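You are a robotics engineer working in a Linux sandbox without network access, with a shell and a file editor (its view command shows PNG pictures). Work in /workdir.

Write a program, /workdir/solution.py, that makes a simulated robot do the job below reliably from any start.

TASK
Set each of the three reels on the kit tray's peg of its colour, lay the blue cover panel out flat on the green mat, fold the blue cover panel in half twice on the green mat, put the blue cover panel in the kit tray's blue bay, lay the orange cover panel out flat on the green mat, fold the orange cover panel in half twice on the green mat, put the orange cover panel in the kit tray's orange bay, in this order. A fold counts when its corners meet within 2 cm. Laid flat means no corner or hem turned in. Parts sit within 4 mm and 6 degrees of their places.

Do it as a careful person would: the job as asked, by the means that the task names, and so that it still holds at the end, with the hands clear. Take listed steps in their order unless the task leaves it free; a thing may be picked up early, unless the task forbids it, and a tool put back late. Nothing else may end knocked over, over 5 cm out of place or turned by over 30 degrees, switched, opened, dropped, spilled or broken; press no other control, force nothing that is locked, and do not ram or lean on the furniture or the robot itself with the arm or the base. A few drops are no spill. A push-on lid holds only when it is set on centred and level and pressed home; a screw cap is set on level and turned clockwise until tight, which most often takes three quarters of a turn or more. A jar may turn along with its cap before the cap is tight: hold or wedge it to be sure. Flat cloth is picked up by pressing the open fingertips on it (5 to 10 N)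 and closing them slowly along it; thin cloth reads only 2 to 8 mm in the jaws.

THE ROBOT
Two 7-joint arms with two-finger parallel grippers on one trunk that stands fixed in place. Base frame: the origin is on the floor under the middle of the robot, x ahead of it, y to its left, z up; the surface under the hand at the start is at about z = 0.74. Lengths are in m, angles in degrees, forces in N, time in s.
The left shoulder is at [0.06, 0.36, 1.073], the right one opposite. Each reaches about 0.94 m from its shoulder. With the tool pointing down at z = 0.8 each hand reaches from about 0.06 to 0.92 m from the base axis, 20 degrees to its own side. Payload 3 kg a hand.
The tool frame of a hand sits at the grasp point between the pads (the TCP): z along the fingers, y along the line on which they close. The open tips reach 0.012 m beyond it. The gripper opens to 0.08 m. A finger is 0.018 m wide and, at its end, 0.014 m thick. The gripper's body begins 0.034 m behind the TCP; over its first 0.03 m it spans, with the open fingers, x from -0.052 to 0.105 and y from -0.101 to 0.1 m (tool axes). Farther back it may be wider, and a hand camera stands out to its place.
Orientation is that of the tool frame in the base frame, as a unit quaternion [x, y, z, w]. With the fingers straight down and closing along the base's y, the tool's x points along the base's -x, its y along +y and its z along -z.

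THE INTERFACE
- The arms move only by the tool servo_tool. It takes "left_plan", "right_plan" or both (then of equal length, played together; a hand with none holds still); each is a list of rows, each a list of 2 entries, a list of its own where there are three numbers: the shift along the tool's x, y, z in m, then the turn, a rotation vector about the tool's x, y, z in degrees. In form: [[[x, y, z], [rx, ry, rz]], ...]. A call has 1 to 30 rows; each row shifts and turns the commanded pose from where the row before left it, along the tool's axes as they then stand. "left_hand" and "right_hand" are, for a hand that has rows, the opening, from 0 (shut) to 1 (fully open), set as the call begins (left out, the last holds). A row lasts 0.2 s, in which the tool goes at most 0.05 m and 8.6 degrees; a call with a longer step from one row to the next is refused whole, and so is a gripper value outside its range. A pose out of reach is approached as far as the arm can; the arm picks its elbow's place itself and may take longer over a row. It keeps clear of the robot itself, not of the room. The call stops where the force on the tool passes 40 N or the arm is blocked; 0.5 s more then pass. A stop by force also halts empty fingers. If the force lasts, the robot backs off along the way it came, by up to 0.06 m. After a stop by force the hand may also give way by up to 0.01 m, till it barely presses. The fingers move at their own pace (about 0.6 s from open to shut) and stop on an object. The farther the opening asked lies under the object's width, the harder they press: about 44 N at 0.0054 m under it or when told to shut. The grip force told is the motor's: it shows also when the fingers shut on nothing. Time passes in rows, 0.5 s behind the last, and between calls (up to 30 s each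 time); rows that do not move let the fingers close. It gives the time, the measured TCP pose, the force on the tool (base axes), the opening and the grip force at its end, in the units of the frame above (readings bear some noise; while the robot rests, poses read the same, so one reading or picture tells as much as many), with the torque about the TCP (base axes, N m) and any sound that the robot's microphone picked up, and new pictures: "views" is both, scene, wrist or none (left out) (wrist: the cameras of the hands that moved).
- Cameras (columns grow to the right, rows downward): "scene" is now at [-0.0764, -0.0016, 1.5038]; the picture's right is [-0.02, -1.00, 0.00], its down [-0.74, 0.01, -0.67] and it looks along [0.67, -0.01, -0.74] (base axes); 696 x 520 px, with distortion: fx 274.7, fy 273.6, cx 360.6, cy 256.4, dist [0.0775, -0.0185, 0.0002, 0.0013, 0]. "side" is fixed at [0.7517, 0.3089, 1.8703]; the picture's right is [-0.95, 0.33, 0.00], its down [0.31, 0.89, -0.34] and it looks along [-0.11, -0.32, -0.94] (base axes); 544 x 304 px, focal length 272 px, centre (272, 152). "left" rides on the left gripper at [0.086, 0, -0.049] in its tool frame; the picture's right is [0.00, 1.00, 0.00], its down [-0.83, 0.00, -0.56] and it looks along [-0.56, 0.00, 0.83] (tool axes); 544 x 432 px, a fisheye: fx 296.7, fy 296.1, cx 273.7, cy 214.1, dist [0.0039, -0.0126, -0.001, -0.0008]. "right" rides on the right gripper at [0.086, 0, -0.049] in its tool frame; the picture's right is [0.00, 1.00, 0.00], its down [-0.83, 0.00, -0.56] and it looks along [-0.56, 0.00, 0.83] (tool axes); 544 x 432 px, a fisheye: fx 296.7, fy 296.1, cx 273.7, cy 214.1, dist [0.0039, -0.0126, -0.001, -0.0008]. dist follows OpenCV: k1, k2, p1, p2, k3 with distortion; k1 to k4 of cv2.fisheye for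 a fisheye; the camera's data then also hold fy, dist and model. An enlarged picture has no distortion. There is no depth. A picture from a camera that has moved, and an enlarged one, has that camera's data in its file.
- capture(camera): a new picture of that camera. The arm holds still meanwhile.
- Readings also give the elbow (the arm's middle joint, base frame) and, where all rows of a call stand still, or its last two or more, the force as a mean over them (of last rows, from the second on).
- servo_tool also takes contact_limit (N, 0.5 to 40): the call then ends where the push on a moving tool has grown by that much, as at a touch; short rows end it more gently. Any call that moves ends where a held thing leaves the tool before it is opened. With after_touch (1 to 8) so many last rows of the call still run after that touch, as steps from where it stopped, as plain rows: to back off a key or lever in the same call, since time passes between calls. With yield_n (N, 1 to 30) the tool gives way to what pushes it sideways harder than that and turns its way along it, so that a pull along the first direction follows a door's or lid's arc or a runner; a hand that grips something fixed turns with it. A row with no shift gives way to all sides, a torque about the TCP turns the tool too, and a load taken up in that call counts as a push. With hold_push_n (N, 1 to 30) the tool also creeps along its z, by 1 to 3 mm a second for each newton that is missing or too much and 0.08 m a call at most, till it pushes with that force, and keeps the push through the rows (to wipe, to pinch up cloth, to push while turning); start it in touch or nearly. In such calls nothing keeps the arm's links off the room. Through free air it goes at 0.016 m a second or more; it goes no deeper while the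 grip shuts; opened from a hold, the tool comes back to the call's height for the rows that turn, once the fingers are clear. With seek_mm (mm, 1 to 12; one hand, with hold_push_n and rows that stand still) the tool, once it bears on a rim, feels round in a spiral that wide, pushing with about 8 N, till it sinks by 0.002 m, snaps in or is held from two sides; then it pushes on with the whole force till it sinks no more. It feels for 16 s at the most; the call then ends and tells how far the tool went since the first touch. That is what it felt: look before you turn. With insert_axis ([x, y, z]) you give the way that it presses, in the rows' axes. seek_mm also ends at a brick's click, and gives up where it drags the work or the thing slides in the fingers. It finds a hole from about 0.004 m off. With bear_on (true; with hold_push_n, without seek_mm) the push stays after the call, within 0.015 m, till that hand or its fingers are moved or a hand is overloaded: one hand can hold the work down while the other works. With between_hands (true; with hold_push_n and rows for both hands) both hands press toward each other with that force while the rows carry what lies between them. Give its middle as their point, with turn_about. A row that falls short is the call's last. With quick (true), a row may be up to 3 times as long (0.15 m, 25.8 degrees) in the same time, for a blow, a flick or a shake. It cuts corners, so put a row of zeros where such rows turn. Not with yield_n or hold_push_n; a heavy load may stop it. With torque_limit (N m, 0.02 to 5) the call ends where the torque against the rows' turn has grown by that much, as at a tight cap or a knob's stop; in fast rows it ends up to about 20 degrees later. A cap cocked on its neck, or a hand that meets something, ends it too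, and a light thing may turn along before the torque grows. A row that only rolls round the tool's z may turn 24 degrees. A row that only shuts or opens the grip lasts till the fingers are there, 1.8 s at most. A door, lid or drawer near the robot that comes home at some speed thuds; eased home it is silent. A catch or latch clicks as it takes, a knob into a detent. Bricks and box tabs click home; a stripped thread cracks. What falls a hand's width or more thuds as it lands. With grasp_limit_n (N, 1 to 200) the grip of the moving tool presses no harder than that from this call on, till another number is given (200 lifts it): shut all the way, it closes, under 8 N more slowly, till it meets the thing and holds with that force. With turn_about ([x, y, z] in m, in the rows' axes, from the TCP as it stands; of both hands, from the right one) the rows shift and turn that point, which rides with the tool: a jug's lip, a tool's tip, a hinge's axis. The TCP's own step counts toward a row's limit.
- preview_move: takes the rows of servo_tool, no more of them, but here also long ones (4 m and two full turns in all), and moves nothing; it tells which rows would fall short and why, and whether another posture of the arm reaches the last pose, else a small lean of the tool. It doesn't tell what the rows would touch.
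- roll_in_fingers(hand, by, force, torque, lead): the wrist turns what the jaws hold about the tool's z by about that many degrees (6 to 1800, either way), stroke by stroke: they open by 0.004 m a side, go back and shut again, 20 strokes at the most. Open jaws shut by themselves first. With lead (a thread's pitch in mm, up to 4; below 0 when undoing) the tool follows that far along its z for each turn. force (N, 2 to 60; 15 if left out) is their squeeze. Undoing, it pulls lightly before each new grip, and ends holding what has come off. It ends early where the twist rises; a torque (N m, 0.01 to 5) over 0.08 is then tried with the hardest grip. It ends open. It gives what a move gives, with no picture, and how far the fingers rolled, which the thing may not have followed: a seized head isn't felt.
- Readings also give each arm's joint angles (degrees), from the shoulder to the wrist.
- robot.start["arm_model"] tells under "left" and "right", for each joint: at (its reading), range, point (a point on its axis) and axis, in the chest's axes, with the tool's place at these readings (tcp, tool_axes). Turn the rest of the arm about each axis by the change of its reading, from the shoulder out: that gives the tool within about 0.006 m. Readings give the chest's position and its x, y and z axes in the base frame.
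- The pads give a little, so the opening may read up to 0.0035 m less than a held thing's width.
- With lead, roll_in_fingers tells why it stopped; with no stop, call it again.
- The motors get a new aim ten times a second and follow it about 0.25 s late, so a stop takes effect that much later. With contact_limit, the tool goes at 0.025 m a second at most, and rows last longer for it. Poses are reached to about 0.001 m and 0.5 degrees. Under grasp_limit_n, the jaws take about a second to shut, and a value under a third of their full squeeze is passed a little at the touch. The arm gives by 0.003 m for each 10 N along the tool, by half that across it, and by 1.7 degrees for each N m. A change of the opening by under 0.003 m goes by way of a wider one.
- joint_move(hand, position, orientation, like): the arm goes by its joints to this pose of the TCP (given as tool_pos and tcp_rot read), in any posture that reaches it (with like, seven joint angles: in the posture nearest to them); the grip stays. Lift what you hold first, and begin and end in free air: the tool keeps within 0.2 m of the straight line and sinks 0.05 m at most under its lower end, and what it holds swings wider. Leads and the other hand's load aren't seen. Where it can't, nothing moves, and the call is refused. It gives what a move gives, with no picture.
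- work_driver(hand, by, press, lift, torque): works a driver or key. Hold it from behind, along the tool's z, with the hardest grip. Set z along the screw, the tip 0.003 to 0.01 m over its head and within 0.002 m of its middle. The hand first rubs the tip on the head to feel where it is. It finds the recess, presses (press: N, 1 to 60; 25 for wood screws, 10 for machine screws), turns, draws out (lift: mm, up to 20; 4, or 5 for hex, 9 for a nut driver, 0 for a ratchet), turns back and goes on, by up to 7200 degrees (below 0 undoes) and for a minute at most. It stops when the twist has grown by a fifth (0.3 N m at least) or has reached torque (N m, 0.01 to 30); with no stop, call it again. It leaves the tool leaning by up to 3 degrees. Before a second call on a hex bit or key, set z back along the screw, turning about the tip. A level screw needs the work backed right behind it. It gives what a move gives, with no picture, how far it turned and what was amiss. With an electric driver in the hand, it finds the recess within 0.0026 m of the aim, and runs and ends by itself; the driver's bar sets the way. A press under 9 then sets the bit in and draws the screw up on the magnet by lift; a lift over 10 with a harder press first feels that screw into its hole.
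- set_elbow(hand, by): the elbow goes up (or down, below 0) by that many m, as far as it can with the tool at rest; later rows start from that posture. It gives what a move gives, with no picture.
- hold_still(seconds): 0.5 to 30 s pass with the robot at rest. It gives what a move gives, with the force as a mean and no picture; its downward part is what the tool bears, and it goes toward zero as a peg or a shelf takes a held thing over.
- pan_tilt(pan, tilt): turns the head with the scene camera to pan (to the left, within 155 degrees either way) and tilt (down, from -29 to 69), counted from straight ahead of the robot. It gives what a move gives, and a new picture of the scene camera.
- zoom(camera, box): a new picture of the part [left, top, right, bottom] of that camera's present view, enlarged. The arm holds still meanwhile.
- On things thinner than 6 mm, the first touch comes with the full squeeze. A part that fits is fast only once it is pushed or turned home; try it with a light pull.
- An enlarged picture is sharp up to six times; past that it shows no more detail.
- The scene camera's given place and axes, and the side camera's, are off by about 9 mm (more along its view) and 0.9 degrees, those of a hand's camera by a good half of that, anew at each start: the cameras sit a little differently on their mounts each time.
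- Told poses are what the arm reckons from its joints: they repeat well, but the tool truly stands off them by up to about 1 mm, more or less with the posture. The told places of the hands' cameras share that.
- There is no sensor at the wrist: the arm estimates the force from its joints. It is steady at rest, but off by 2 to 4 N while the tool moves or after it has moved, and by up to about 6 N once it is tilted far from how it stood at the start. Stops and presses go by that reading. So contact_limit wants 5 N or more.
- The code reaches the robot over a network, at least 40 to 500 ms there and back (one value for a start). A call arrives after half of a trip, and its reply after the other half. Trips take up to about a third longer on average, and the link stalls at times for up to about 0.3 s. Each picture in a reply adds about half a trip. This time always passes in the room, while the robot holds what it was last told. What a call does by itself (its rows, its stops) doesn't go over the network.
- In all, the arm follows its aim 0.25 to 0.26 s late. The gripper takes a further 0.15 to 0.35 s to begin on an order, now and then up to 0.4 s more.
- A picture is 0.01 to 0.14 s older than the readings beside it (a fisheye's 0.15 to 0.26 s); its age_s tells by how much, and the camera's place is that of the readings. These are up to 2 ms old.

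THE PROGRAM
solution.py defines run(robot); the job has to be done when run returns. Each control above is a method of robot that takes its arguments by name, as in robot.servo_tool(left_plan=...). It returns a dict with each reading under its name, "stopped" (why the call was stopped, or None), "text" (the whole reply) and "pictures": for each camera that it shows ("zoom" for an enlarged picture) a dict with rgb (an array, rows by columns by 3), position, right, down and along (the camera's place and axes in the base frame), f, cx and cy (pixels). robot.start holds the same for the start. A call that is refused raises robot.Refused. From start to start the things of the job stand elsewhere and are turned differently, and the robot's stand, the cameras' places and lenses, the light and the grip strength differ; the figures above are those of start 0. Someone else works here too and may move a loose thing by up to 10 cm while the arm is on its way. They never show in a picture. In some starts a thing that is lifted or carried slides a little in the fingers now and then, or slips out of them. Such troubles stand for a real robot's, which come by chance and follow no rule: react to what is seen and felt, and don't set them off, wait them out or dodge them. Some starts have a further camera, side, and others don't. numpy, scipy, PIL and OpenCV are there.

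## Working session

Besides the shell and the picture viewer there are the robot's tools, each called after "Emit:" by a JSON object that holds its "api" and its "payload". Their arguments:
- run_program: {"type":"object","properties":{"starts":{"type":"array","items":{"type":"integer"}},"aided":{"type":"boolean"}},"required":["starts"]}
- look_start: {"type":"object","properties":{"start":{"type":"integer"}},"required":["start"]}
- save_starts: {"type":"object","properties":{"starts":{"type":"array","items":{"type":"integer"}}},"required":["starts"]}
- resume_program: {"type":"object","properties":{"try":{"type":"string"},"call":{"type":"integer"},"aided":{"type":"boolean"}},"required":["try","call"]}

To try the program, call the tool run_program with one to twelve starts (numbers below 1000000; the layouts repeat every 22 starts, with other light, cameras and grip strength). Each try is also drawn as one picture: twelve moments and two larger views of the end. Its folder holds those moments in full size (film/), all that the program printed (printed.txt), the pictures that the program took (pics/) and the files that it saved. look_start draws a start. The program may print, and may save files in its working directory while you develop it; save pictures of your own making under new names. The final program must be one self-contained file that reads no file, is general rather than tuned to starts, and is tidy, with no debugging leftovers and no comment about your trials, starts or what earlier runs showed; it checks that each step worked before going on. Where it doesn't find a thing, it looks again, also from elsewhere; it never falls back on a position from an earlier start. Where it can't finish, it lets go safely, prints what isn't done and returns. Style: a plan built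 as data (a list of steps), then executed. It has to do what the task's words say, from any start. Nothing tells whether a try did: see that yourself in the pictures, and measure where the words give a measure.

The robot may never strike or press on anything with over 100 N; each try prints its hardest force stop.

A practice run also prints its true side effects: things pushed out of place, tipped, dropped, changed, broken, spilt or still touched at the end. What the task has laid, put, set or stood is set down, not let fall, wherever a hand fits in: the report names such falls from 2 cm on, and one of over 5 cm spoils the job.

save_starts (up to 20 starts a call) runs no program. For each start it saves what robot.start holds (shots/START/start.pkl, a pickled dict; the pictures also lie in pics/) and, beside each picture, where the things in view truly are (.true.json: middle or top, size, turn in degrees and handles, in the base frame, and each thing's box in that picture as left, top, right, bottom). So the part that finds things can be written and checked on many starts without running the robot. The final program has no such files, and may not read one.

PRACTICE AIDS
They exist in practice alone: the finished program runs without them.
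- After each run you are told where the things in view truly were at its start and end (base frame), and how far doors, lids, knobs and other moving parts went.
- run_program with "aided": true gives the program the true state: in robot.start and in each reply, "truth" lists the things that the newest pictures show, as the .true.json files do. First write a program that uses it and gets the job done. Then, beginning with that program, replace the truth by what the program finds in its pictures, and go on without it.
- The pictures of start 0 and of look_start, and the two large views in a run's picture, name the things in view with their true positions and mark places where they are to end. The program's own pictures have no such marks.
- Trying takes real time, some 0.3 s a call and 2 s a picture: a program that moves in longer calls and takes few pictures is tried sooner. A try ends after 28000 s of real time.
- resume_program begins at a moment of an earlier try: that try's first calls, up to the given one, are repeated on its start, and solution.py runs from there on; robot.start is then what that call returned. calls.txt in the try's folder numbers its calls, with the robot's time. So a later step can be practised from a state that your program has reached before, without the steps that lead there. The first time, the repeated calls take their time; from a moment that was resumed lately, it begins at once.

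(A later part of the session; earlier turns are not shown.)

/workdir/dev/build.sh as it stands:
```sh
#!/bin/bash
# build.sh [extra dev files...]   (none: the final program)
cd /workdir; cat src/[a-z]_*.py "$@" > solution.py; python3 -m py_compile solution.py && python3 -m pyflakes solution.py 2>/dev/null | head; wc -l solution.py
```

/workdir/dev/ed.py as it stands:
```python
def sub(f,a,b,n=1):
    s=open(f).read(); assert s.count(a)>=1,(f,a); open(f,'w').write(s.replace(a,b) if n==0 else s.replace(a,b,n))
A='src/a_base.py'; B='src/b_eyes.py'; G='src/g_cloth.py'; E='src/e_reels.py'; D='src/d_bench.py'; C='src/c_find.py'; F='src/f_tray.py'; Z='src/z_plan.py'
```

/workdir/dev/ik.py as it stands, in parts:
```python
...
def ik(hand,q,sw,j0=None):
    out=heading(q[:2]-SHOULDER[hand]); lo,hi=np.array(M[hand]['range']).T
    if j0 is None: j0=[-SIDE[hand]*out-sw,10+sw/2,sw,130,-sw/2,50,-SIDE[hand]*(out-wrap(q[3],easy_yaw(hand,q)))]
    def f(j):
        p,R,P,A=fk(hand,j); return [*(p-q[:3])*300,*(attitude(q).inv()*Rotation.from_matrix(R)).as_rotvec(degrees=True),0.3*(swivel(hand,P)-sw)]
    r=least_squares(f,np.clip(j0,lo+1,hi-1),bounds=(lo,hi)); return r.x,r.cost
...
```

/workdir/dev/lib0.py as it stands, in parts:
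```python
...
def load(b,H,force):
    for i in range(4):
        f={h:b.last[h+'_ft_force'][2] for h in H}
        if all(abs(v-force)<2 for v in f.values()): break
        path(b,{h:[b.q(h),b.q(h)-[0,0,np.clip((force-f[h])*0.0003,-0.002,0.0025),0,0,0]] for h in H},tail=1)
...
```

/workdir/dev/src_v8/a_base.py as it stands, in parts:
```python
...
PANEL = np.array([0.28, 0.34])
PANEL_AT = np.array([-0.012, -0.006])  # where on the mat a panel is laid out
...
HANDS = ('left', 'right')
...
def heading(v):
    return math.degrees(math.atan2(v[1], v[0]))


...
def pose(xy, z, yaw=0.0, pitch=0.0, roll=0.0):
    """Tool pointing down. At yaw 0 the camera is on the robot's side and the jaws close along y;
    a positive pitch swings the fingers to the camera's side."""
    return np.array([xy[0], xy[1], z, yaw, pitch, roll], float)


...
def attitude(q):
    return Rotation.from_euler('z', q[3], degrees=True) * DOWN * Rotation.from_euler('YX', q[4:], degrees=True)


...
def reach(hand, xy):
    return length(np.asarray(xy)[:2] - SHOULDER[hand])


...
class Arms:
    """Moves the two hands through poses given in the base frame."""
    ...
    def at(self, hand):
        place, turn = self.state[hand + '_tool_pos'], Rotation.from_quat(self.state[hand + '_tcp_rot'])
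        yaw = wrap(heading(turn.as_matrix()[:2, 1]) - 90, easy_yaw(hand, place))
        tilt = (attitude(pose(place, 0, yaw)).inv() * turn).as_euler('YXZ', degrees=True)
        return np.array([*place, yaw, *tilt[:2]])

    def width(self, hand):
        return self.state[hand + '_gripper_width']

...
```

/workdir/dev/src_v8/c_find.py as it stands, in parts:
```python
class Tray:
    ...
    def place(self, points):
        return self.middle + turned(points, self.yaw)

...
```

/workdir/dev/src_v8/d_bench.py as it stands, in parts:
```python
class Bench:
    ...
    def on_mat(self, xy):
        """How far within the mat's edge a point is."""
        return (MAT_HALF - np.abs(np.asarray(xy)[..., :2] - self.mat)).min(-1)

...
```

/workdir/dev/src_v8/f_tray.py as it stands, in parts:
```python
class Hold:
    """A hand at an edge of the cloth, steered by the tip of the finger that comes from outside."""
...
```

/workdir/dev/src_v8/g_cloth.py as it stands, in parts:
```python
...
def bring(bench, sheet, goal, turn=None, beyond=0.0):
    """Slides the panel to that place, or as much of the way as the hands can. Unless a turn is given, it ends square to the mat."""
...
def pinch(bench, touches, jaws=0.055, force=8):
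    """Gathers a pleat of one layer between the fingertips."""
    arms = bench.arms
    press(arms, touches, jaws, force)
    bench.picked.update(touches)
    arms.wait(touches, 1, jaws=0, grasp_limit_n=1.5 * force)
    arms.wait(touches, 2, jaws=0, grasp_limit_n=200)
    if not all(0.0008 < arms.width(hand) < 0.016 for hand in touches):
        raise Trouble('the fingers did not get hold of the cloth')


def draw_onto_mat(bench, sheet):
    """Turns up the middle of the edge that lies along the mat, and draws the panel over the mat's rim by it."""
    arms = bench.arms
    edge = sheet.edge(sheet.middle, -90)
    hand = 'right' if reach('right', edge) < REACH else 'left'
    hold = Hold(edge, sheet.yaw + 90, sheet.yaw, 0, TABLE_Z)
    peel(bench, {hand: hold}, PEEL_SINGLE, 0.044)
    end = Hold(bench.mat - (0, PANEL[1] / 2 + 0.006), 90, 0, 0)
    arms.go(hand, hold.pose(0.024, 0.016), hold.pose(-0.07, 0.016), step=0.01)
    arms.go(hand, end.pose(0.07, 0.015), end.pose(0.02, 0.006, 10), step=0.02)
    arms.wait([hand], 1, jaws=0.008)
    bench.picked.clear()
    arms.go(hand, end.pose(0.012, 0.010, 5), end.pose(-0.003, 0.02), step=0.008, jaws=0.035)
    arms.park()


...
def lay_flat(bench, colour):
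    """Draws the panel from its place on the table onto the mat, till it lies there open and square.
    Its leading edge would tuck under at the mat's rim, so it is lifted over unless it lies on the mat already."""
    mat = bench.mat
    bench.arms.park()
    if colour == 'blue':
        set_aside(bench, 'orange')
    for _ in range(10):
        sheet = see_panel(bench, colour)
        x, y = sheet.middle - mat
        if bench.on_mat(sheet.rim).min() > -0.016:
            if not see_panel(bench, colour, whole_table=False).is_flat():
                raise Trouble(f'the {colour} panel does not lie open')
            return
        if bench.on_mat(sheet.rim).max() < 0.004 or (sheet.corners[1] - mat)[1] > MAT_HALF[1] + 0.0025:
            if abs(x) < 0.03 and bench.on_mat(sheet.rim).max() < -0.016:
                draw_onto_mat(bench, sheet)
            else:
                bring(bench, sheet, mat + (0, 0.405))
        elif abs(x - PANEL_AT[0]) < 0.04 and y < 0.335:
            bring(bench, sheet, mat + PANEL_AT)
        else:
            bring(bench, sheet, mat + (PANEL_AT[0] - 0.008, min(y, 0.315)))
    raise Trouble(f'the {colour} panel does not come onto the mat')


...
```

```bash
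cd /workdir && tail -22 runs/079_start11/calls.txt | cut -c1-260; cat src/d_bench.py src/z_plan.py
```

```text
130 215.6 s capture
131 216.7 s servo_tool
132 220.5 s joint_move
133 223.9 s joint_move
134 226.6 s servo_tool
135 230.2 s servo_tool
136 231.2 s servo_tool
137 232.7 s servo_tool
138 234.1 s servo_tool
139 235.1 s servo_tool
140 236.1 s servo_tool
141 236.1 s capture
142 240.1 s servo_tool
143 242.2 s servo_tool
144 254.8 s servo_tool
145 256.4 s servo_tool
146 257.8 s servo_tool
147 259.0 s servo_tool
148 260.3 s servo_tool
149 263.8 s joint_move
150 267.3 s joint_move
151 267.4 s zoom


class Bench:
    """The robot at the table, and what it knows of the things there."""

    def __init__(self, robot):
        self.arms = Arms(robot)
        self.eyes = Eyes(self.arms)
        self.mat = self.table = self.wall = self.handy = self.tray = self.tray_home = None
        self.reels = {}  # colour: where it stands on the table
        self.mounted, self.stowed = set(), set()
        self.tray_lag = 0.0  # by how many degrees the tray stays behind a turning hand
        self.cloth = None  # the outline of the panel in work, as last seen
        self.picked = {}  # hand: the pose in which it took what it holds
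        self.looks = 0

    def find_mat(self):
        if self.looks:
            self.eyes.wide = self.arms.call('pan_tilt', pan=8 * (-1) ** self.looks, tilt=48)['pictures']['scene']
        self.looks += 1
        self.mat = self.eyes.calibrate(rise=0.03 * (self.looks - 1))
        self.table = self.mat + TABLE_FROM_MAT
        self.wall = at_height(np.linspace(self.table[0], (self.table[1, 0], self.table[0, 1]), 24) - (0, 0.015), 0.9)
        self.handy = np.clip(0, self.mat[1] - 0.03, self.mat[1] + 0.10)  # the y on the mat where both arms work best
        self.arms.middle = self.mat[1]

    def on_mat(self, xy):
        """How far within the mat's edge a point is."""
        return (MAT_HALF - np.abs(np.asarray(xy)[..., :2] - self.mat)).min(-1)

    def floor(self, xy):
        if self.tray.gap(xy[:2]) < 0:
            return BAY_Z + self.rise(self.tray)
        return MAT_Z if self.on_mat(xy) > 0 else TABLE_Z

    def rise(self, tray):
        """By how much the mat lifts the tray."""
        return (MAT_Z - TABLE_Z) * min(1.0, 3 * np.mean(self.on_mat(tray.walls()) > 0))

    def overview(self):
        """Looks over the whole table and finds the tray."""
        self.arms.park()
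        view = self.eyes.head(*self.table)
        if not (self.track_tray(view, 0.3) if self.tray else None):
            self.tray = search_tray(view, *self.table)
            if not self.track_tray(view, 0.3):
                raise Trouble('the tray is not to be seen')
        self.tray_home = self.tray_home or self.tray
        return view

    def track_tray(self, view, within=0.04):
        """Renews the tray's pose: by its two thread reels once they are on, as panels will hide the frames."""
        rise, tray = self.rise(self.tray), None
        if {'blue', 'orange'} <= self.mounted:
            blue, orange = (find_reel(view, colour, self.tray.peg(colour) - within, self.tray.peg(colour) + within, STRIP_Z + rise)
                            for colour in ('blue', 'orange'))
            if blue is not None and orange is not None and abs(length(orange - blue) - 2 * PEG_AT['orange']) < 0.008:
                tray = Tray((blue + orange) / 2, heading(orange - blue))
        tray = tray or fit_tray(view, self.tray, rise)
        self.tray = tray or self.tray
        return tray is not None

    def obstacles(self, without=None, tray=None):
        """The highest points of what stands on the table, and the room's wall at its right end."""
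        tray = tray or self.tray
        points = [at_height(np.concatenate([tray.walls(), tray.strip()]), STRIP_Z + 0.002), self.wall]
        for colour, (radius, height) in REELS.items():
            points.append(at_height(tray.peg(colour) + ring(radius if colour in self.mounted else 0.004), PEG_Z + 0.008))
            if colour in self.reels and colour != without:
                points.append(at_height(self.reels[colour] + ring(radius), MAT_Z + height))
        return np.concatenate(points)

    def let_go(self, hands, jaws=0.08, z=0.86):
        self.arms.wait(hands, 1, jaws=jaws)
        self.picked = {hand: q for hand, q in self.picked.items() if hand not in hands}
        self.arms.lift(hands, z)

    def recover(self):
        """After trouble: sets down what is still held where it was taken, and clears the hands."""
        held = {hand: q for hand, q in self.picked.items() if self.arms.width(hand) > 0.0008}
        if held:
            heights = {hand: max(self.arms.at(hand)[2] - q[2], 0.006) for hand, q in held.items()}
            self.arms.glide({hand: [raised(q, heights[hand]), raised(q, 0.012)] for hand, q in held.items()}, step=0.025)
            self.arms.glide({hand: [raised(q, 0.001)] for hand, q in held.items()}, contact_limit=6)
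        for hand in HANDS:
            if hand in self.picked or self.arms.at(hand)[2] < 0.85:
                self.let_go([hand], jaws=self.arms.width(hand) + 0.02)


def make_plan():
    """The job as a list of steps: what is to be done, by which function, with which arguments."""
    plan = [('find the mat', Bench.find_mat, ())]
    plan += [(f'set reel {number} of {len(REELS)} on its peg', set_reel, ()) for number in range(1, len(REELS) + 1)]
    for colour in ('blue', 'orange'):
        plan += [(f'make room for the {colour} panel', clear_mat, (colour,)),
                 (f'lay the {colour} panel out flat on the mat', lay_flat, (colour,)),
                 (f'fold the {colour} panel in half', fold_once, (colour,)),
                 (f'fold the {colour} panel in half again', fold_again, (colour,)),
                 (f'bring the {colour} bay within reach', draw_tray_near, (colour,)),
                 (f'put the {colour} panel in its bay', stow, (colour,))]
    return plan + [('put the tray back', return_tray, ())]


def carry_out(bench, name, action, arguments, attempts=6):
    for _ in range(attempts):
        try:
            action(bench, *arguments)
            return True
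        except Trouble as trouble:
            print(f'{name}: {trouble}')
            bench.recover()
    return False


def run(robot):
    bench = Bench(robot)
    plan = make_plan()
    for number, step in enumerate(plan):
        if not carry_out(bench, *step):
            print('Not done:', '; '.join(name for name, _, _ in plan[number:]))
            break
    else:
        print('The job is done.')
    carry_out(bench, 'clear the hands', lambda b: b.arms.park(), (), 2)
```

```bash
cd /workdir && grep MOVE runs/079_start11/trace.txt runs/079_start5/trace.txt | cut -c1-900; cat dev/ik.py | head -60; cat dev/ta.sh
```

```text
runs/079_start11/trace.txt:[142 t240 w587] MOVE the left hand fell short of [ 4.710e-01  8.900e-02  1.044e+00 -9.000e+01 -1.300e+01  1.000e+01]  time_s: 240.1 left_tool_pos: [0.464, 0.0683, 1.0469] left_tcp_rot: [0.735, 0.666, -0.126, 0.012] left_ft_force: [-0.9, 0.1, 1.0] left_moment: [0.17, -0.42, -0.04] left_gripper_width: 0.002 left_grasp_force: 43.2 left_joint angles: [-55.2, 60.4, 102.7, 125.5, -45.8, 75.7, -26.6] left_elbow: [0.2781, 0.5322, 1.2451] right_tool_pos: [0.4647, -0.0243, 1.0451] right_tcp_rot: [0.733, -0.67, -0.121, -0.005] right_ft_force:  [([-55.2, 60.4, 102.7, 125.5, -45.8, 75.7, -26.6], [0.2781, 0.5322, 1.2451]), ([-48.9, 47.6, 97.1, 121.7, -36.1, 68.7, -29.8], [0.271, -0.4769, 1.2939])]
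runs/079_start5/trace.txt:[159 t270 w660] MOVE the left hand fell short of [  0.523   0.09    1.044 -90.    -13.     10.   ]  time_s: 270.5 left_tool_pos: [0.5157, 0.0672, 1.0473] left_tcp_rot: [0.735, 0.667, -0.12, 0.007] left_ft_force: [-0.1, 1.2, 0.8] left_moment: [0.0, 0.13, -0.03] left_gripper_width: 0.0019 left_grasp_force: 36.9 left_joint angles: [-49.6, 58.7, 97.7, 116.1, -45.5, 77.7, -31.1] left_elbow: [0.2941, 0.508, 1.2469] right_tool_pos: [0.5184, -0.0227, 1.0451] right_tcp_rot: [0.736, -0.666, -0.122, -0.005] right_ft_force: [1 [([-49.6, 58.7, 97.7, 116.1, -45.5, 77.7, -31.1], [0.2941, 0.508, 1.2469]), ([-41.7, 54.0, 92.6, 111.4, -41.6, 74.7, -31.5], [0.304, -0.467, 1.262])]
import pickle,sys,numpy as np
sys.path.insert(0,'/workdir/dev')
import glob
ns={}
exec(''.join(open(f).read() for f in sorted(glob.glob('/workdir/src/[a-z]_*.py'))),ns); globals().update(ns)
S=pickle.load(open('/workdir/shots/0/start.pkl','rb')); M=S['arm_model']; CH=np.array(S['chest position'])
def fk(hand,j):
    m=M[hand]; R=np.eye(3); t=CH.copy(); pts=[]; axs=[]
    for a,p,d in zip(m['axis'],m['point'],np.radians(np.array(j)-m['at'])):
        pts.append(R@p+t); axs.append(R@a); r=Rotation.from_rotvec(np.array(a)*d).as_matrix(); t=t+R@(p-r@p); R=R@r
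    return R@m['tcp']+t,R@np.array(m['tool_axes']).T,np.array(pts),np.array(axs)
def swivel(hand,P):
    s,e,w=P[0],P[3],P[4]; u=unit(w-s); side=unit(np.cross(u,(0,0,1))); up=np.cross(side,u)
    return -SIDE[hand]*math.degrees(math.atan2((e-s)@side,(e-s)@up))
def ik(hand,q,sw,j0=None):
    out=heading(q[:2]-SHOULDER[hand]); lo,hi=np.array(M[hand]['range']).T
    if j0 is None: j0=[-SIDE[hand]*out-sw,10+sw/2,sw,130,-sw/2,50,-SIDE[hand]*(out-wrap(q[3],easy_yaw(hand,q)))]
    def f(j):
        p,R,P,A=fk(hand,j); return [*(p-q[:3])*300,*(attitude(q).inv()*Rotation.from_matrix(R)).as_rotvec(degrees=True),0.3*(swivel(hand,P)-sw)]
    r=least_squares(f,np.clip(j0,lo+1,hi-1),bounds=(lo,hi)); return r.x,r.cost
def show(hand,q,sw):
    j,c=ik(hand,q,sw); p,R,P,A=fk(hand,j); return f"{hand[0]} sw{sw} {np.round(j).astype(int).tolist()} elbow {np.round(P[3],2).tolist()} wrist {np.round(P[4],2).tolist()}"+(f' COST {c:.1f}' if c>0.05 else '')
if __name__=='__main__':
    for j,h in (([52,6,-5,149,-36,19,84],'left'),([102,35,-48,145,138,16,-166],'right'),([74,28,-14,156,16,-25,-46],'left')):
        p,R,P,A=fk(h,j); print(np.round(p,3),np.round(P[3],3),round(swivel(h,P)))
    for mx in (0.44,0.49,0.59):
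        print('hem, mat_x',mx)
        for hand,y in (('right',-0.0965),('left',0.035)):
            hold=Hold(np.array([mx-0.19,y]),0,-90*SIDE[hand],-13,TABLE_Z)
            for sw in (-40,-20,0,20,40,60): print(show(hand,hold.pose(-0.022,-0.019,22,0.08),sw))
    print('pinch')
    for mx,my in ((0.44,-0.035),(0.49,0.015)):
        for sw in (-20,0,20,40,60): print(show('left',pose((mx-0.122,my),0.756,0,-8),sw))
#!/bin/bash
# ta.sh run pattern [width]: trace lines of all starts of a run
cd /workdir; for f in $(ls -v runs/${1}_start*/trace.txt); do echo "== $(dirname $f | sed 's/.*start//')"; grep -E "$2" $f | sed -E 's/^\[[0-9]+ t[0-9]+ w[0-9]+\] (>> )?//; s/ y-?[0-9]+ r0/ r0/g; s/above (blue|orange) @[^|]*\|//' | cut -c1-${3:-170}; done
```

```bash
cd /workdir && grep -n "class Hold" -A32 src/*.py | cut -d- -f3- | head -70; grep -E "shut|risen|jm" runs/079_start11/trace.txt | tail -5; python3 - <<'E'
exec(open('/workdir/dev/ik.py').read().split("if __name__")[0])
import pickle
L=pickle.load(open('runs/079_start11/log.pkl','rb'))
def ypr(q):
    turn=Rotation.from_quat(q); yaw=heading(turn.as_matrix()[:2,1])-90
    tilt=(attitude(pose((0,0),0,yaw)).inv()*turn).as_euler('YXZ',degrees=True); return yaw,tilt
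for e in L[-2:]: print(e['n'],e['state'],[ypr(e['state'][h+'_tcp_rot']) for h in HANDS])
print(ypr([0.735, 0.666, -0.126, 0.012]),ypr([0.733, -0.67, -0.121, -0.005]))
E
```

```text
src/f_tray.py:3:class Hold:
    """A hand at an edge of the cloth, steered by the tip of the finger that comes from outside."""

    def __init__(self, edge, inward, yaw, pitch, floor=MAT_Z):
        self.edge, self.inward, self.yaw, self.pitch, self.floor = edge, inward, yaw, pitch, floor

    def pose(self, along, up, lean=0.0, jaws=0.0, aside=0.0):
        side = np.sign(towards(self.yaw + 90) @ towards(self.inward))
        z = self.floor + up + tip_height(self.pitch) - TIP * math.cos(math.radians(self.pitch))
        q = pose(self.edge + turned((along, aside), self.inward), z, self.yaw, self.pitch, -side * lean)
        q[:3] += attitude(q).apply((0, side * jaws / 2, -TIP))
        return q


def side_by_side(middle, inward, floor=MAT_Z):
    """Both hands' holds along one edge."""
    return {hand: Hold(middle + SIDE[hand] * SPAN / 2 * towards(inward + 90), inward, inward - 90 * SIDE[hand], SPLAY, floor)
            for hand in HANDS}


def bay_holds(bench, tray, colour):
    """The holds for laying a folded panel into its bay, counted from the outer wall."""
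    side = np.sign(BAY_AT[colour])
    return side_by_side(tray.place((0, side * (TRAY_HALF[1] - 0.003))), wrap(tray.yaw - 90 * side), BAY_Z + bench.rise(tray))


def bay_in_reach(bench, tray, colour, margin):
    """Whether the bay faces the robot, both hands reach it, and they have room at the folded panel."""
    holds, things = bay_holds(bench, tray, colour), bench.obstacles(tray=tray)
    crease = np.array([bench.table[0, 0] + 0.125, bench.handy])
    return (abs(holds['left'].inward) < 28 - 400 * margin
            and all(0.29 + margin < reach(hand, wrist(hold.pose(along, 0))) < REACH + 0.02 - margin
                    for hand, hold in holds.items() for along in (0.03, 0.175))
[133 t224 w492] jm l [-68, 54, 82, 154, -91, 41, -1] [0.233, 0.574, 1.2477] err -0,0,-0
[135 t230 w523] >> risen l[-46,58,68,156,-129,51,33] r[-26,42,60,149,-123,38,48]
[141 t236 w557] >> shut l:-186,73,21 y-91 r0.36 F3 w1.7 r:-186,-62,22 y90 r0.40 F3 w2.0 | 0,-79,34 1,-78,32 262,-85,1 254,-82,0
[149 t264 w690] jm r [6, -16, 1, 121, 0, 75, -64] [0.0531, -0.3589, 1.4] err 0,-0,1
[150 t267 w693] jm l [-25, -17, -1, 125, 0, 72, -71] [0.0491, 0.356, 1.399] err 0,-0,-0
141 {'left_tool_pos': [0.3028, 0.088, 0.763], 'left_tcp_rot': [0.707, 0.672, 0.067, 0.21], 'left_gripper_width': 0.0017, 'right_tool_pos': [0.3032, -0.0468, 0.7643], 'right_tcp_rot': [0.706, -0.672, 0.064, -0.213], 'right_gripper_width': 0.002} [(-90.5377294492993, array([-12.69276836, -22.26523747,   4.87765353])), (-269.65315836663564, array([-13.27432219,  22.21776002,  -5.09767394]))]
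151 {'left_tool_pos': [0.4797, 0.5653, 1.1501], 'left_tcp_rot': [0.384, 0.923, 0.0, 0.001], 'left_gripper_width': 0.022, 'right_tool_pos': [0.5299, -0.3048, 1.1691], 'right_tcp_rot': [-0.573, 0.82, 0.0, -0.001], 'right_gripper_width': 0.022} [(-45.17796709856535, array([-1.05833113e-01, -4.40301224e-02,  8.13297211e-05])), (69.89014375958817, array([ 0.0938967 , -0.06561299, -0.00010753]))]
(-96.5294423300653, array([-11.87585926,   8.45756117,  -1.7715496 ])) (-264.0206106803817, array([-10.85692462,  -8.74131836,   1.66952928]))
```

```bash
cd /workdir && python3 - <<'E'
exec(open('dev/ed.py').read())
sub(A,"DOWN * Rotation.from_euler('YX', q[4:], degrees=True)","DOWN * Rotation.from_euler('XY', q[:3:-1], degrees=True)")
sub(A,"""        tilt = (attitude(pose(place, 0, yaw)).inv() * turn).as_euler('YXZ', degrees=True)
        return np.array([*place, yaw, *tilt[:2]])""","""        roll, pitch, _ = (attitude(pose(place, 0, yaw)).inv() * turn).as_euler('XYZ', degrees=True)
        return pose(place, place[2], yaw, pitch, roll)""")
E
python3 - <<'E'
exec(open('/workdir/dev/ik.py').read().split("if __name__")[0])
q=pose((.3,.1),.8,-90,-13,-22); print(q[:3:-1])
class R: start=dict(left_tool_pos=q[:3],left_tcp_rot=attitude(q).as_quat())
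print(Arms(R).at('left'))
E
cat src/e_reels.py; cat src/f_tray.py | sed -n 28,150p
```

```text
[-22. -13.]
[  0.3   0.1   0.8 -90.  -13.  -22. ]


def spot_reels(bench):
    """Looks the table over for the reels that are not on their pegs yet."""
    view = bench.overview()
    bench.reels = {}
    for colour in REELS.keys() - bench.mounted:
        xy = find_reel(view, colour, *bench.table, TABLE_Z + 0.001)
        if xy is not None:
            bench.reels[colour] = xy
    return view


def grip_depth(colour):
    return 0.16 * REELS[colour][1]


def grasp_reel(bench, hand, colour, grip):
    arms = bench.arms
    if arms.feel(hand, grip):
        raise Trouble(f'the hand met something on its way to the {colour} reel')
    arms.wait([hand], 3, jaws=0, grasp_limit_n=200)
    if not -0.009 < arms.width(hand) - 2 * REELS[colour][0] < 0.005:
        raise Trouble(f'the jaws missed the {colour} reel')
    bench.picked[hand] = arms.at(hand)
    return arms.at(hand)


def take_reel(bench, hand, colour, grip):
    """Hovers, finds the reel anew with the hand's camera and shuts the jaws round its top."""
    arms, back = bench.arms, -attitude(grip).apply((0, 0, 1))[:2]
    arms.alone(hand, raised(grip, 0.105, 0.08 * back), jaws=0.08)
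    xy = find_reel(bench.eyes.camera(hand), colour, grip[:2] - 0.025, grip[:2] + 0.025, bench.floor(grip))
    if xy is None:
        raise Trouble(f'the {colour} reel is no longer where it was')
    grip = pose(xy, *grip[2:])
    arms.go(hand, raised(grip, 0.032, 0.02 * back))
    return grasp_reel(bench, hand, colour, grip)


def free_spot(bench, view, colour, now, fits):
    """A place for a reel, clear of everything else, near where it is now and within the right hand's easy reach."""
    chart = Chart(view, *bench.table, MAT_Z, 0.01)
    cloth = cv2.dilate(chart.opened(chart.mask('blue') | chart.mask('orange'), 0.08), chart.disc(0.10))
    things = bench.obstacles(without=colour)[:, :2]
    spots = chart.xy[6:-6, 6:-6][cloth[6:-6, 6:-6] == 0]
    for xy in sorted(spots, key=lambda xy: length(xy - now) + 10 * max(0, reach('right', xy) - REACH + 0.02)):
        if (reach('right', xy) > 0.4 and abs(bench.on_mat(xy)) > 0.032 and bench.tray.gap(xy) > 0
                and np.linalg.norm(things - xy, axis=1).min() > 0.07 and fits(xy)):
            return xy
    raise Trouble('there is no free place on the table')


def fetch_reel(bench, view, colour):
    """Brings a far reel nearer, with the fingers stretched out toward it."""
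    arms, xy, height = bench.arms, bench.reels[colour], REELS[colour][1]
    hand = 'right' if reach('right', xy) < max(0.86, reach('left', xy)) else 'left'
    out = heading(xy - SHOULDER[hand])
    pitch = float(np.interp(reach(hand, xy), [REACH, 0.83, 0.87, 0.90], [10, 25, 38, 50]))
    things = bench.obstacles(without=colour)
    grip = max((pose(xy, bench.floor(xy) + height - 0.011, out + 180 + aside, pitch) for aside in (0, -12, 12, -24, 24)),
               key=lambda q: min(clearance(q, things), 0.012) - (twist(hand, q) > 150))
    spot = free_spot(bench, view, colour, xy, lambda to: reach(hand, to) < max(REACH, reach(hand, xy) - 0.01)
                     and reach('right', to) < reach('right', xy) - 0.02 and clearance(pose(to, *grip[2:]), things) > 0.008)
    grip = take_reel(bench, hand, colour, grip)
    down = pose(spot, grip[2] + bench.floor(spot) - bench.floor(grip), *grip[3:])
    direct = all(np.linalg.norm(things[:, :2] - q[:2], axis=1).min() > 0.06 and clearance(raised(q, 0.012), things) > 0.01
                 for q in np.linspace(grip, down, 12))
    over = 0.015 if direct else 0.09
    arms.go(hand, raised(grip, over, -0.015 * towards(out)), raised(down, over), raised(down, 0.012), step=0.03)
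    arms.feel(hand, raised(down, -0.001))
    bench.let_go([hand])
    bench.reels[colour] = spot


def stand_reel(bench, view, colour, xy):
    """Takes a reel that lies on its side, tips it up by tilting the hand, and stands it on a free place."""
    arms, (radius, height), things = bench.arms, REELS[colour], bench.obstacles()
    hand = 'right' if reach('right', xy) < max(REACH, reach('left', xy)) else 'left'
    over = SHOULDER[hand] + unit(xy - SHOULDER[hand]) * min(reach(hand, xy), REACH)
    seen = find_lying(bench.eyes.above(hand, over, 0.21, easy_yaw(hand, xy) + 135 * (reach(hand, xy) > 0.6) * -SIDE[hand]),
                      colour, xy - 0.08, xy + 0.08, bench.tray)
    if seen is None:
        raise Trouble(f'the {colour} reel is no longer where it lay')
    xy, axis = seen
    jaws = 2 * radius + 0.018
    grip = max((pose(xy - 0.008 * towards(yaw), bench.floor(xy) + radius + up, yaw, pitch, roll) for yaw, pitch, roll, up in
                itertools.product((axis, axis + 180), (-20, -10), (0, 12, -12, 24, -24), (0.002, 0.008, 0.014, 0.021))),
               key=lambda q: min(clearance(q, things, jaws), 0.003) - 1e-4 * (q[4] / 2 + abs(q[5]) / 2) - 0.1 * q[2]
               - (twist(hand, q) > 155) - max(0, reach(hand, wrist(q)) - REACH))
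    upright = lambda to: pose(to, bench.floor(to) + height / 2 + 0.009, heading(to - SHOULDER[hand]) + 180, 54)
    down = upright(free_spot(bench, view, colour, xy, lambda to: 0.55 < reach(hand, to) < 0.8 and clearance(upright(to), things) > 0.015))
    arms.go(hand, pose(grip, 0.88, *grip[3:]), raised(grip, 0.045), jaws=jaws)
    grip = grasp_reel(bench, hand, colour, grip)
    arms.go(hand, pose(grip, 0.88, *grip[3:]), pose(down, 0.88, down[3]), pose(down, 0.88, *down[3:]), raised(down, 0.02), step=0.03)
    arms.feel(hand, down)
    bench.let_go([hand], z=0.9)


def mount_reel(bench, colour):
    """Takes an upright reel from above and lowers it over its peg."""
    arms, xy, height = bench.arms, bench.reels[colour], REELS[colour][1]
    below = height - grip_depth(colour)
    yaw = wrap(bench.tray.yaw, easy_yaw('right', bench.tray.middle), 180)
    things = bench.obstacles(without=colour)
    grip = max((pose(xy, bench.floor(xy) + below, easy_yaw('right', xy) + turn) for turn in range(-135, 136, 15)),
               key=lambda q: min(clearance(q, things), 0.02) - 1e-5 * abs(q[3] - yaw))
    grip = take_reel(bench, 'right', colour, grip)
    above = lambda gap: pose(bench.tray.peg(colour), PEG_Z + below + gap, yaw)
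    arms.go('right', pose(grip, PEG_Z + below + 0.035, grip[3]), above(0.06), step=0.035)
    if not bench.track_tray(bench.eyes.camera('right')):
        raise Trouble('the tray is no longer where it was')
    arms.go('right', above(0.018))
    seated = above(STRIP_Z - PEG_Z - 0.004)
    for spiral in (6, 10, None):
        arms.feel('right', pose(arms.at('right'), *seated[2:]))
        if arms.at('right')[2] < seated[2] + 0.024:
            break
        if not spiral:
            arms.go('right', above(0.04))
            raise Trouble(f'the {colour} reel does not go over its peg')
        arms.wait(['right'], 3, hold_push_n=8, seek_mm=spiral)
    bench.let_go(['right'], z=0.90)
    view = bench.eyes.camera('right')
    bench.track_tray(view)
    if not reel_shows(view, colour, bench.tray.peg(colour), STRIP_Z + bench.rise(bench.tray)):
        raise Trouble(f'the {colour} reel does not sit on its peg')
    bench.mounted.add(colour)
    del bench.reels[colour]


def search_reel(bench, colour):
    """Looks for the last loose reel with a hand's camera, behind the tray's walls first. Gives where it lies, unless it stands."""
    places = [bench.tray.place((0, y)) for y in (0.09, -0.09)] + [bench.mat + (x, y) for x in (-0.05, 0.25) for y in (-0.35, 0, 0.35)]
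    for xy in places:
        hand = min(HANDS, key=lambda hand: reach(hand, xy))
        over = SHOULDER[hand] + unit(xy - SHOULDER[hand]) * np.clip(reach(hand, xy), 0.45, 0.7)
        view = bench.eyes.above(hand, over, 0.30, heading(over - SHOULDER[hand]) - 90 * SIDE[hand])
        low, high = np.clip([xy - 0.22, xy + 0.22], *bench.table)
        standing = find_reel(view, colour, low, high, MAT_Z, [bench.tray.peg(other) for other in bench.mounted])
        if standing is not None:
            bench.reels[colour] = standing
            return None
        lying = find_lying(view, colour, low, high, bench.tray)
        if lying:
            return lying
    raise Trouble(f'the {colour} reel is not to be seen')


def set_reel(bench):
    """Sets the nearest of the loose reels on its peg. One that has fallen over is stood up first."""
    view = spot_reels(bench)
    for colour in sorted(REELS.keys() - bench.mounted - bench.reels.keys()):
        lying = find_lying(view, colour, *bench.table, bench.tray) or not bench.reels and search_reel(bench, colour)
        if lying:
            stand_reel(bench, view, colour, lying[0])
            view = spot_reels(bench)
    if not bench.reels:
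        raise Trouble('no reel stands on the table')
    colour = min(bench.reels, key=lambda c: reach('right', bench.reels[c]))
    while reach('right', bench.reels[colour]) > REACH:
        fetch_reel(bench, view, colour)
    mount_reel(bench, colour)

def bay_in_reach(bench, tray, colour, margin):
    """Whether the bay faces the robot, both hands reach it, and they have room at the folded panel."""
    holds, things = bay_holds(bench, tray, colour), bench.obstacles(tray=tray)
    crease = np.array([bench.table[0, 0] + 0.125, bench.handy])
    return (abs(holds['left'].inward) < 28 - 400 * margin
            and all(0.29 + margin < reach(hand, wrist(hold.pose(along, 0))) < REACH + 0.02 - margin
                    for hand, hold in holds.items() for along in (0.03, 0.175))
            and clearance(side_by_side(crease, 0)['right'].pose(0.04, 0), things) > margin)


def mat_is_free(bench, tray, margin):
    """Whether the tray leaves room for an open panel, and for the right hand in both folds."""
    things, far = bench.obstacles(tray=tray), bench.table[0, 0] + 0.25
    poses = [pose(bench.mat + (0.11, -0.02), 0.757, 180, -8),
             side_by_side(np.array([far, bench.handy]), 0)['right'].pose(0, 0.010, -18),
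             side_by_side(np.array([bench.table[0, 0], bench.handy]), 0, TABLE_Z)['right'].pose(-0.02, -0.019, 22, 0.08)]
    return ((np.abs(tray.walls() - bench.mat - PANEL_AT) - PANEL / 2).max(1).min() > 0.012 + margin
            and min(clearance(q, things) for q in poses) > margin)


def tray_stroke(bench, goal, turn, share, spot, out):
    """The tray's poses on its way to the goal, held at that spot of a wall, and how hard that way is.
    It keeps off the room's wall even if it lags, and its low side should neither climb the mat's rim nor twist the grip."""
    start, stages = bench.tray, [bench.tray]
    for s in np.linspace(0, share, 13)[1:]:
        tray = Tray(start.middle + s * (goal.middle - start.middle), start.yaw + s * turn)
        lagging = [tray.place(spot) + turned(TRAY_HALF * SQUARE - spot, tray.yaw - lag * np.clip(s * turn / 4, -22, 22)) for lag in (0, 0.5, 1)]
        tray.middle[1] += max(0, bench.table[0, 1] + 0.004 - np.min(lagging, (0, 1))[1])
        stages.append(tray)
    low = (TRAY_HALF * SQUARE)[np.argsort(SQUARE @ towards(out))[:2]]
    on_mat = np.array([bench.on_mat(tray.place(np.linspace(*low, 9))).max() > 0 for tray in stages])
    torque = np.mean([turned(stages[-1].place(foot) - stages[-1].place(spot), 90)
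                      @ unit(stages[-1].place(foot) - stages[-2].place(foot) + 1e-9) for foot in (*low, -spot)])
    return stages, 4 * np.sum(on_mat[1:] & ~on_mat[:-1]) + 3 * abs(torque) + 5 * (1 - share) + abs(turn) / 400


def best_stroke(bench, goal):
    """By which wall to take the tray, and its poses on the way to the goal, or part of the way if the hand cannot follow."""
    least, options = wrap(goal.yaw - bench.tray.yaw), []
    walls = [((0, np.sign(y) * (TRAY_HALF[1] - 0.0015)), 90 * np.sign(y)) for colour, y in BAY_AT.items() if colour not in bench.stowed]
    walls += [((side * (TRAY_HALF[0] - 0.0015), y), 90 - 90 * side) for side in (1, -1) for y in (-0.165, -0.115, 0.115, 0.165)]
    turns = {least, wrap(least, -125 * np.sign(least)) if abs(least) > 120 else least}
    for share, turn, (spot, out) in itertools.product((1, 0.5), turns, walls):
        stages, cost = tray_stroke(bench, goal, turn, share, np.array(spot), out)
        options += [(cost, stages, spot, out, half) for half in (90, -90)]
    for _, stages, spot, out, half in sorted(options, key=lambda option: option[0]):
        lead = np.clip(2 * (stages[-1].yaw - stages[0].yaw), -bench.tray_lag, bench.tray_lag) * np.minimum(1, np.arange(13) / 4)
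        poses = [pose(tray.place(spot), STRIP_Z - 0.003, tray.yaw + out + half + ahead) for tray, ahead in zip(stages, lead)]
        if all(0.3 < reach('right', q) < REACH and twist('right', q) < 148 for q in poses) and all(
                clearance(q, things[things[:, 2] > 0.78]) > 0.008 for q, things in zip(poses, (bench.obstacles(tray=tray) for tray in stages))):
            return poses, spot, out, half
    raise Trouble('there is no way to move the tray')


def shift_tray(bench, goal):
    """Takes the tray by a wall, lifts that side a little and draws the tray toward the goal."""
    arms = bench.arms
    poses, spot, out, half = best_stroke(bench, goal)
    arms.alone('right', raised(poses[0], 0.16), jaws=0.02)
    bench.track_tray(bench.eyes.camera('right'))
    grip, outside = pose(bench.tray.place(spot), poses[0][2], bench.tray.yaw + out + half), 0.004 * towards(bench.tray.yaw + out)
    arms.go('right', raised(grip, 0.025, outside))
    if arms.feel('right', raised(grip, 0, outside)):
        raise Trouble("the hand met something at the tray's wall")
    arms.go('right', grip, rest=2, jaws=0, grasp_limit_n=200)
    if not 0.0008 < arms.width('right') < 0.007:
        raise Trouble("the jaws missed the tray's wall")
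    arms.glide({'right': [raised(q, 0.007) for q in [grip] + poses[1:]]}, step=0.02, turn=5)
    end = arms.at('right')
    arms.glide({'right': [pose(end, grip[2], end[3])]}, step=0.005)
    bench.let_go(['right'], jaws=arms.width('right') + 0.009)
    yaw = end[3] - out - half
    bench.tray = Tray(end[:2] - turned(spot, yaw), yaw)
    bench.overview()
    bench.tray_lag = min(18.0, abs(wrap(yaw - bench.tray.yaw)))


def place_tray(bench, colour, suits):
    """Unless it suits as it stands, moves the tray to the nearest place that does, best one that suits the whole panel's work."""
    bench.overview()
    facing = 90 * np.sign(BAY_AT[colour])
    for _ in range(6):
        if suits(bench.tray, 0.004):
            return
        turns = (*range(-16, 17, 8), np.clip(wrap(bench.tray.yaw - facing), -19, 19))
        places = [Tray(bench.mat + (x, y), facing + turn) for x, y, turn in
                  itertools.product(np.arange(-0.02, 0.21, 0.02), np.arange(-0.44, -0.15, 0.01), turns)]
        places = sorted((tray for tray in places if np.all(tray.corners() > np.maximum(bench.table[0] + (-0.04, 0.004), (0.26, -1)))),
                        key=bench.tray.apart)
        ideal = (tray for tray in places if bay_in_reach(bench, tray, colour, 0.018) and mat_is_free(bench, tray, 0.018) and suits(tray, 0.018))
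        goal = next(itertools.chain(ideal, (tray for tray in places if suits(tray, 0.018))), None)
        if goal is None:
            break
        shift_tray(bench, goal)
    raise Trouble('the tray does not stand where it is needed')


def clear_mat(bench, colour):
    """Moves the tray out of the panel's way, with that panel's bay toward the robot."""
    place_tray(bench, colour, lambda tray, margin: abs(bay_holds(bench, tray, colour)['left'].inward) < 24 and mat_is_free(bench, tray, margin))


def draw_tray_near(bench, colour):
    place_tray(bench, colour, lambda tray, margin: bay_in_reach(bench, tray, colour, margin)
               and tray.gap(bench.cloth.rim).min() > 0.01 + margin)


def return_tray(bench):
    bench.overview()
    for _ in range(4):
        if bench.tray.apart(bench.tray_home) > 0.03:
            shift_tray(bench, bench.tray_home)
    if bench.tray.apart(bench.tray_home) > 0.045:
        raise Trouble('the tray is not back in its place')
```

```bash
cd /workdir && grep -E "see |slide|TROUBLE|lifted" runs/079_start16/trace.txt | cut -c1-230 | head -20; ls runs/079_start16/my_*see*; grep -E "pinch|press|STOP" runs/079_start6/trace.txt | tail -5 | cut -c1-200; sed -n '/take blue/,/mounted/p' runs/079_start4/trace.txt | head -24 | cut -c1-330
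```

```text
[59 t100 w146] see orange @151,256 yaw -5.2 size 296,347 area 0.990 diag 432,445 | F open 1.0 281,71,-2 302,412,-2 21,437,0 1,97,0 top2
[66 t117 w184] slide True to 292,309 -1
[67 t117 w186] see orange @292,310 yaw -6.8 size 297,347 area 0.992 diag 431,445 | F open 1.0 419,121,-2 446,462,-2 165,491,-1 138,152,0 top2
[68 t117 w188] see blue @-77,371 yaw 1.8 size 293,346 area 0.956 diag 437,403 | F open 1.0 -218,537,-20 -206,196,-6 75,202,-2 58,543,-1 top1
[76 t135 w220] slide True to 0,405 -2
[77 t135 w222] see blue @1,405 yaw -1.2 size 297,347 area 0.992 diag 435,446 | F open 1.0 -141,576,-2 -137,235,-2 141,229,-2 141,571,-1 top0
[99 t176 w371] lifted
[100 t176 w373] see blue @-5,-6 yaw 13.1 size 306,353 area 0.958 diag 434,411 | F open 0.96 -154,162,0 -136,-179,0 96,-84,5 126,165,2 top23
[101 t176 w376] see blue @-4,9 yaw 7.2 size 306,354 area 0.955 diag 435,410 | F open 0.96 -154,162,0 -136,-179,0 96,-84,5 126,165,2 top23
[102 t176 w378] see orange @293,309 yaw -6.4 size 296,347 area 0.991 diag 432,445 | F open 1.0 419,121,-2 446,462,-2 165,491,-1 139,152,0 top2
[103 t176 w380] see blue @-5,-6 yaw 12.8 size 305,353 area 0.958 diag 435,411 | F open 0.96 -154,162,0 -136,-179,0 96,-84,5 126,165,2 top23
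[104 t176 w382] see blue @-4,9 yaw 7.2 size 306,354 area 0.955 diag 435,410 | F open 0.96 -154,162,0 -136,-179,0 96,-84,5 126,165,2 top23
[105 t176 w384] see orange @293,309 yaw -6.4 size 296,347 area 0.991 diag 432,445 | F open 1.0 419,121,-2 446,462,-2 165,491,-1 139,152,0 top2
[106 t176 w386] see blue @-4,-6 yaw 13.1 size 306,353 area 0.958 diag 435,411 | F open 0.96 -154,162,0 -136,-179,0 96,-84,5 126,165,2 top23
[107 t176 w388] see blue @-4,9 yaw 7.2 size 306,354 area 0.955 diag 435,410 | F open 0.96 -154,162,0 -136,-179,0 96,-84,5 126,165,2 top23
runs/079_start16/my_059_see_panel.png
runs/079_start16/my_067_see_panel.png
runs/079_start16/my_068_see_panel.png
runs/079_start16/my_077_see_panel.png
runs/079_start16/my_100_see_panel.png
runs/079_start16/my_101_see_panel.png
runs/079_start16/my_102_see_panel.png
runs/079_start16/my_103_see_panel.png
runs/079_start16/my_104_see_panel.png
runs/079_start16/my_105_see_panel.png
runs/079_start16/my_106_see_panel.png
runs/079_start16/my_107_see_panel.png
[75 t115 w200] press l:23,426,11 y9 r0.40 F7 w80.0 j6 [54]
[84 t131 w226] press r:-3,247,12 y-3 r0.69 F6 w43.8 j6 [35]
[110 t170 w355] press l:-129,-9,15 y-178 r0.47 F9 w39.1 r:121,-1,14 y182 r0.60 F7 w38.9 j6 [64, 39]
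[112 t175 w394] pinch l:-130,-11,15 y-178 r0.48 F9 w1.7 r:121,1,14 y182 r0.60 F6 w8.5
[114 t177 w407] STOP lift row 1 (right hand): the held thing left the tool; the commanded pose  l:-130,-9,35 y-178 r0.47 F1 w1.7 r:122,0,37 y182 r0.60 F-0 w0.0
```

View /workdir/runs/079_start16/my_101_see_panel.png

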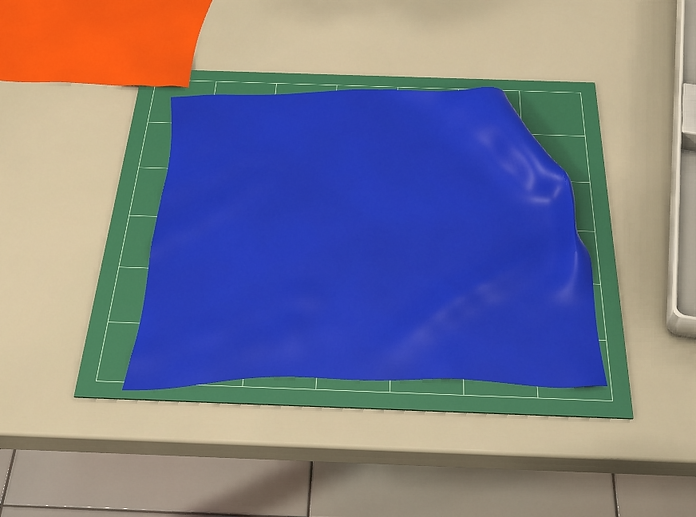

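```bash
cd /workdir && grep -E "peel|press" runs/079_start16/trace.txt | cut -c1-200;  grep -h "pinch " runs/07[789]_start*/trace.txt | grep -oE "w[0-9.]+ r:.*w[0-9.]+" | sed -E 's/ r:.* w/ /' | tr '\n' ';'; echo; grep -n -B1 -A12 "held thing" runs/079_start4/trace.txt | cut -c1-420 | head -30
```

```text
[63 t109 w158] press l:194,292,11 y-5 r0.63 F4 w79.9 j6 [30]
[73 t128 w205] press l:42,425,11 y2 r0.48 F5 w79.9 j6 [54]
[82 t146 w231] press r:1,243,10 y-1 r0.75 F2 w44.0 j6 [47]
[93 t160 w273] peel r:1,247,16 y-1 r0.76 F-1 w1.9 | 334,151,-2 -6,133,-2 -4,-138,-2 337,-131,-1
w1.8 1.8;w1.8 1.8;w1.7 1.7;w1.7 2.0;w1.8 1.8;w1.8 1.8;w1.7 1.7;w1.7 1.7;w2.0 2.0;w2.0 2.0;w1.6 1.6;w1.6 1.6;w2.0 2.0;w2.0 2.0;w2.0 1.8;w1.8 1.8;w1.8 1.8;w1.8 1.8;w1.8 1.8;w1.9 5.6;w1.8 1.8;w1.7 2.0;w1.7 1.8;w1.8 1.8;w1.6 1.8;w1.7 1.7;w1.7 2.0;w1.5 1.9;w1.5 1.5;w1.8 1.8;w1.8 1.8;w1.9 1.9;w1.9 1.9;w2.0 1.8;w2.0 2.0;w2.0 2.0;w2.0 2.0;w2.0 2.0;w2.0 0.0;w2.0 1.7;w1.7 1.7;w1.9 1.9;w1.9 1.9;w1.7 1.7;w1.7 1.7;w1.8 1.8;w1.8 2.0;w1.8 1.8;w1.7 1.7;w1.5 1.9;w1.8 1.8;w1.8 1.8;w1.7 1.7;w1.9 1.6;w2.0 2.0;w1.5 1.5;w1.7 8.5;w1.8 1.8;w1.7 1.8;
11-[18 t33 w42] take orange r:53,-148,42 y115 r0.53 F2 w35.3
12:[19 t35 w45] STOP mount_reel row 7 (right hand): the held thing left the tool; the commanded pose  r:68,-220,155 y114 r0.52 F3 w0.0
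13:[19 t35 w45] MOVE a move was stopped in row 7 (right hand): the held thing left the tool; the commanded pose is now the measured one r:68,-220,155 y114 r0.52 F3 w0.0 time_s: 34.7 left_tool_pos: [0.4801, 0.5487, 1.1502] left_tcp_rot: [0.384, 0.924, 0.001, -0.002] left_ft_force: [-0.4, -1.9, 1.9] left_moment: [0.09, 0.07, -0.03] left_gripper_width: 0.0799 left_grasp_force: 0.0 left_joint angles: [-23.7, -17.6, -0.5,
14:[19 t35 w45] mount_reel TROUBLE a move was stopped in row 7 (right hand): the held thing left the tool; the commanded pose is now the measured one r:68,-220,155 y114 r0.52 F3 w0.0
15-[21 t38 w47] jm r [7, -16, 0, 121, 0, 74, -63] [0.0521, -0.3619, 1.4] err 0,0,0
16-[24 t43 w53] jm r [33, 38, 2, 91, -16, 72, -29] [0.2771, -0.2161, 1.27] err -0,-0,-0
17-[30 t60 w77] STOP stand_reel row 5 (right hand): the arm was blocked (forearm on something outside r:80,-119,135 y206 r0.57 F2 w34.7
18-[30 t60 w77] MOVE a move was stopped in row 5 (right hand): the arm was blocked (forearm on something outside); the commanded pose is now the measured one r:80,-119,135 y206 r0.57 F2 w34.7 time_s: 60.5 left_tool_pos: [0.4803, 0.5501, 1.1498] left_tcp_rot: [0.383, 0.924, 0.001, -0.002] left_ft_force: [0.5, 0.3, -0.4] left_moment: [0.03, 0.15, -0.04] left_gripper_width: 0.0799 left_grasp_force: 0.1 left_joint angles
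19-[35 t73 w93] jm r [7, -16, 0, 121, 0, 74, -63] [0.0531, -0.3609, 1.4] err 0,0,-0
20-[38 t78 w100] jm r [33, 39, 1, 90, -16, 72, -29] [0.279, -0.216, 1.2692] err 0,-1,-0
21-[44 t95 w124] STOP stand_reel row 3 (right hand): the arm was blocked (forearm on something outside r:81,-127,139 y206 r0.57 F3 w35.0
22-[44 t95 w124] MOVE a move was stopped in row 3 (right hand): the arm was blocked (forearm on something outside); the commanded pose is now the measured one r:81,-127,139 y206 r0.57 F3 w35.0 time_s: 95.4 left_tool_pos: [0.4803, 0.5496, 1.1504] left_tcp_rot: [0.383, 0.924, 0.001, -0.002] left_ft_force: [-0.1, -0.6, 1.5] left_moment: [-0.14, 0.16, -0.15] left_gripper_width: 0.0799 left_grasp_force: 0.1 left_joint ang
23-[48 t105 w138] == set reel 1 of 3 on its peg False elbow-wall 0.11 elbowz 1.22
24-[49 t108 w141] jm r [5, -16, 1, 121, 0, 75, -64] [0.0531, -0.359, 1.3999] err -0,-0,-1
25-[52 t113 w149] jm r [33, 38, 1, 90, -16, 72, -29] [0.279, -0.2178, 1.2689] err -0,-0,-0
26-[59 t125 w162] jm r [7, -16, 0, 121, 0, 74, -64] [0.052, -0.3609, 1.3993] err 0,-0,-0
```

```bash
cd /workdir && python3 - <<'E'
exec(open('dev/ed.py').read())
sub(G,"end = Hold(bench.mat - (0, PANEL[1] / 2 + 0.006), 90, 0, 0)","end = Hold(bench.mat + PANEL_AT - (0, PANEL[1] / 2), 90, 0, 0)")
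sub(G,"if abs(x) < 0.03 and bench.on_mat(sheet.rim).max() < -0.016:","if -0.035 < x < 0.002 and bench.on_mat(sheet.rim).max() < -0.016:")
sub(G,"bring(bench, sheet, mat + (0, 0.405))","bring(bench, sheet, mat + (PANEL_AT[0] - 0.002, 0.405))")
sub(G,"if not all(0.0008 < arms.width(hand) < 0.016 for hand in touches):","if not all(0.0008 < arms.width(hand) < 0.007 for hand in touches):")
sub(E,"lambda to: 0.55 < reach(hand, to) < 0.8","lambda to: 0.68 < reach(hand, to) < 0.8")
E
cat dev/ed.py; dev/build.sh dev/hook.py dev/num.py dev/z3.py
```

```text
def sub(f,a,b,n=1):
    s=open(f).read(); assert s.count(a)>=1,(f,a); open(f,'w').write(s.replace(a,b) if n==0 else s.replace(a,b,n))
A='src/a_base.py'; B='src/b_eyes.py'; G='src/g_cloth.py'; E='src/e_reels.py'; D='src/d_bench.py'; C='src/c_find.py'; F='src/f_tray.py'; Z='src/z_plan.py'
1501 solution.py
```

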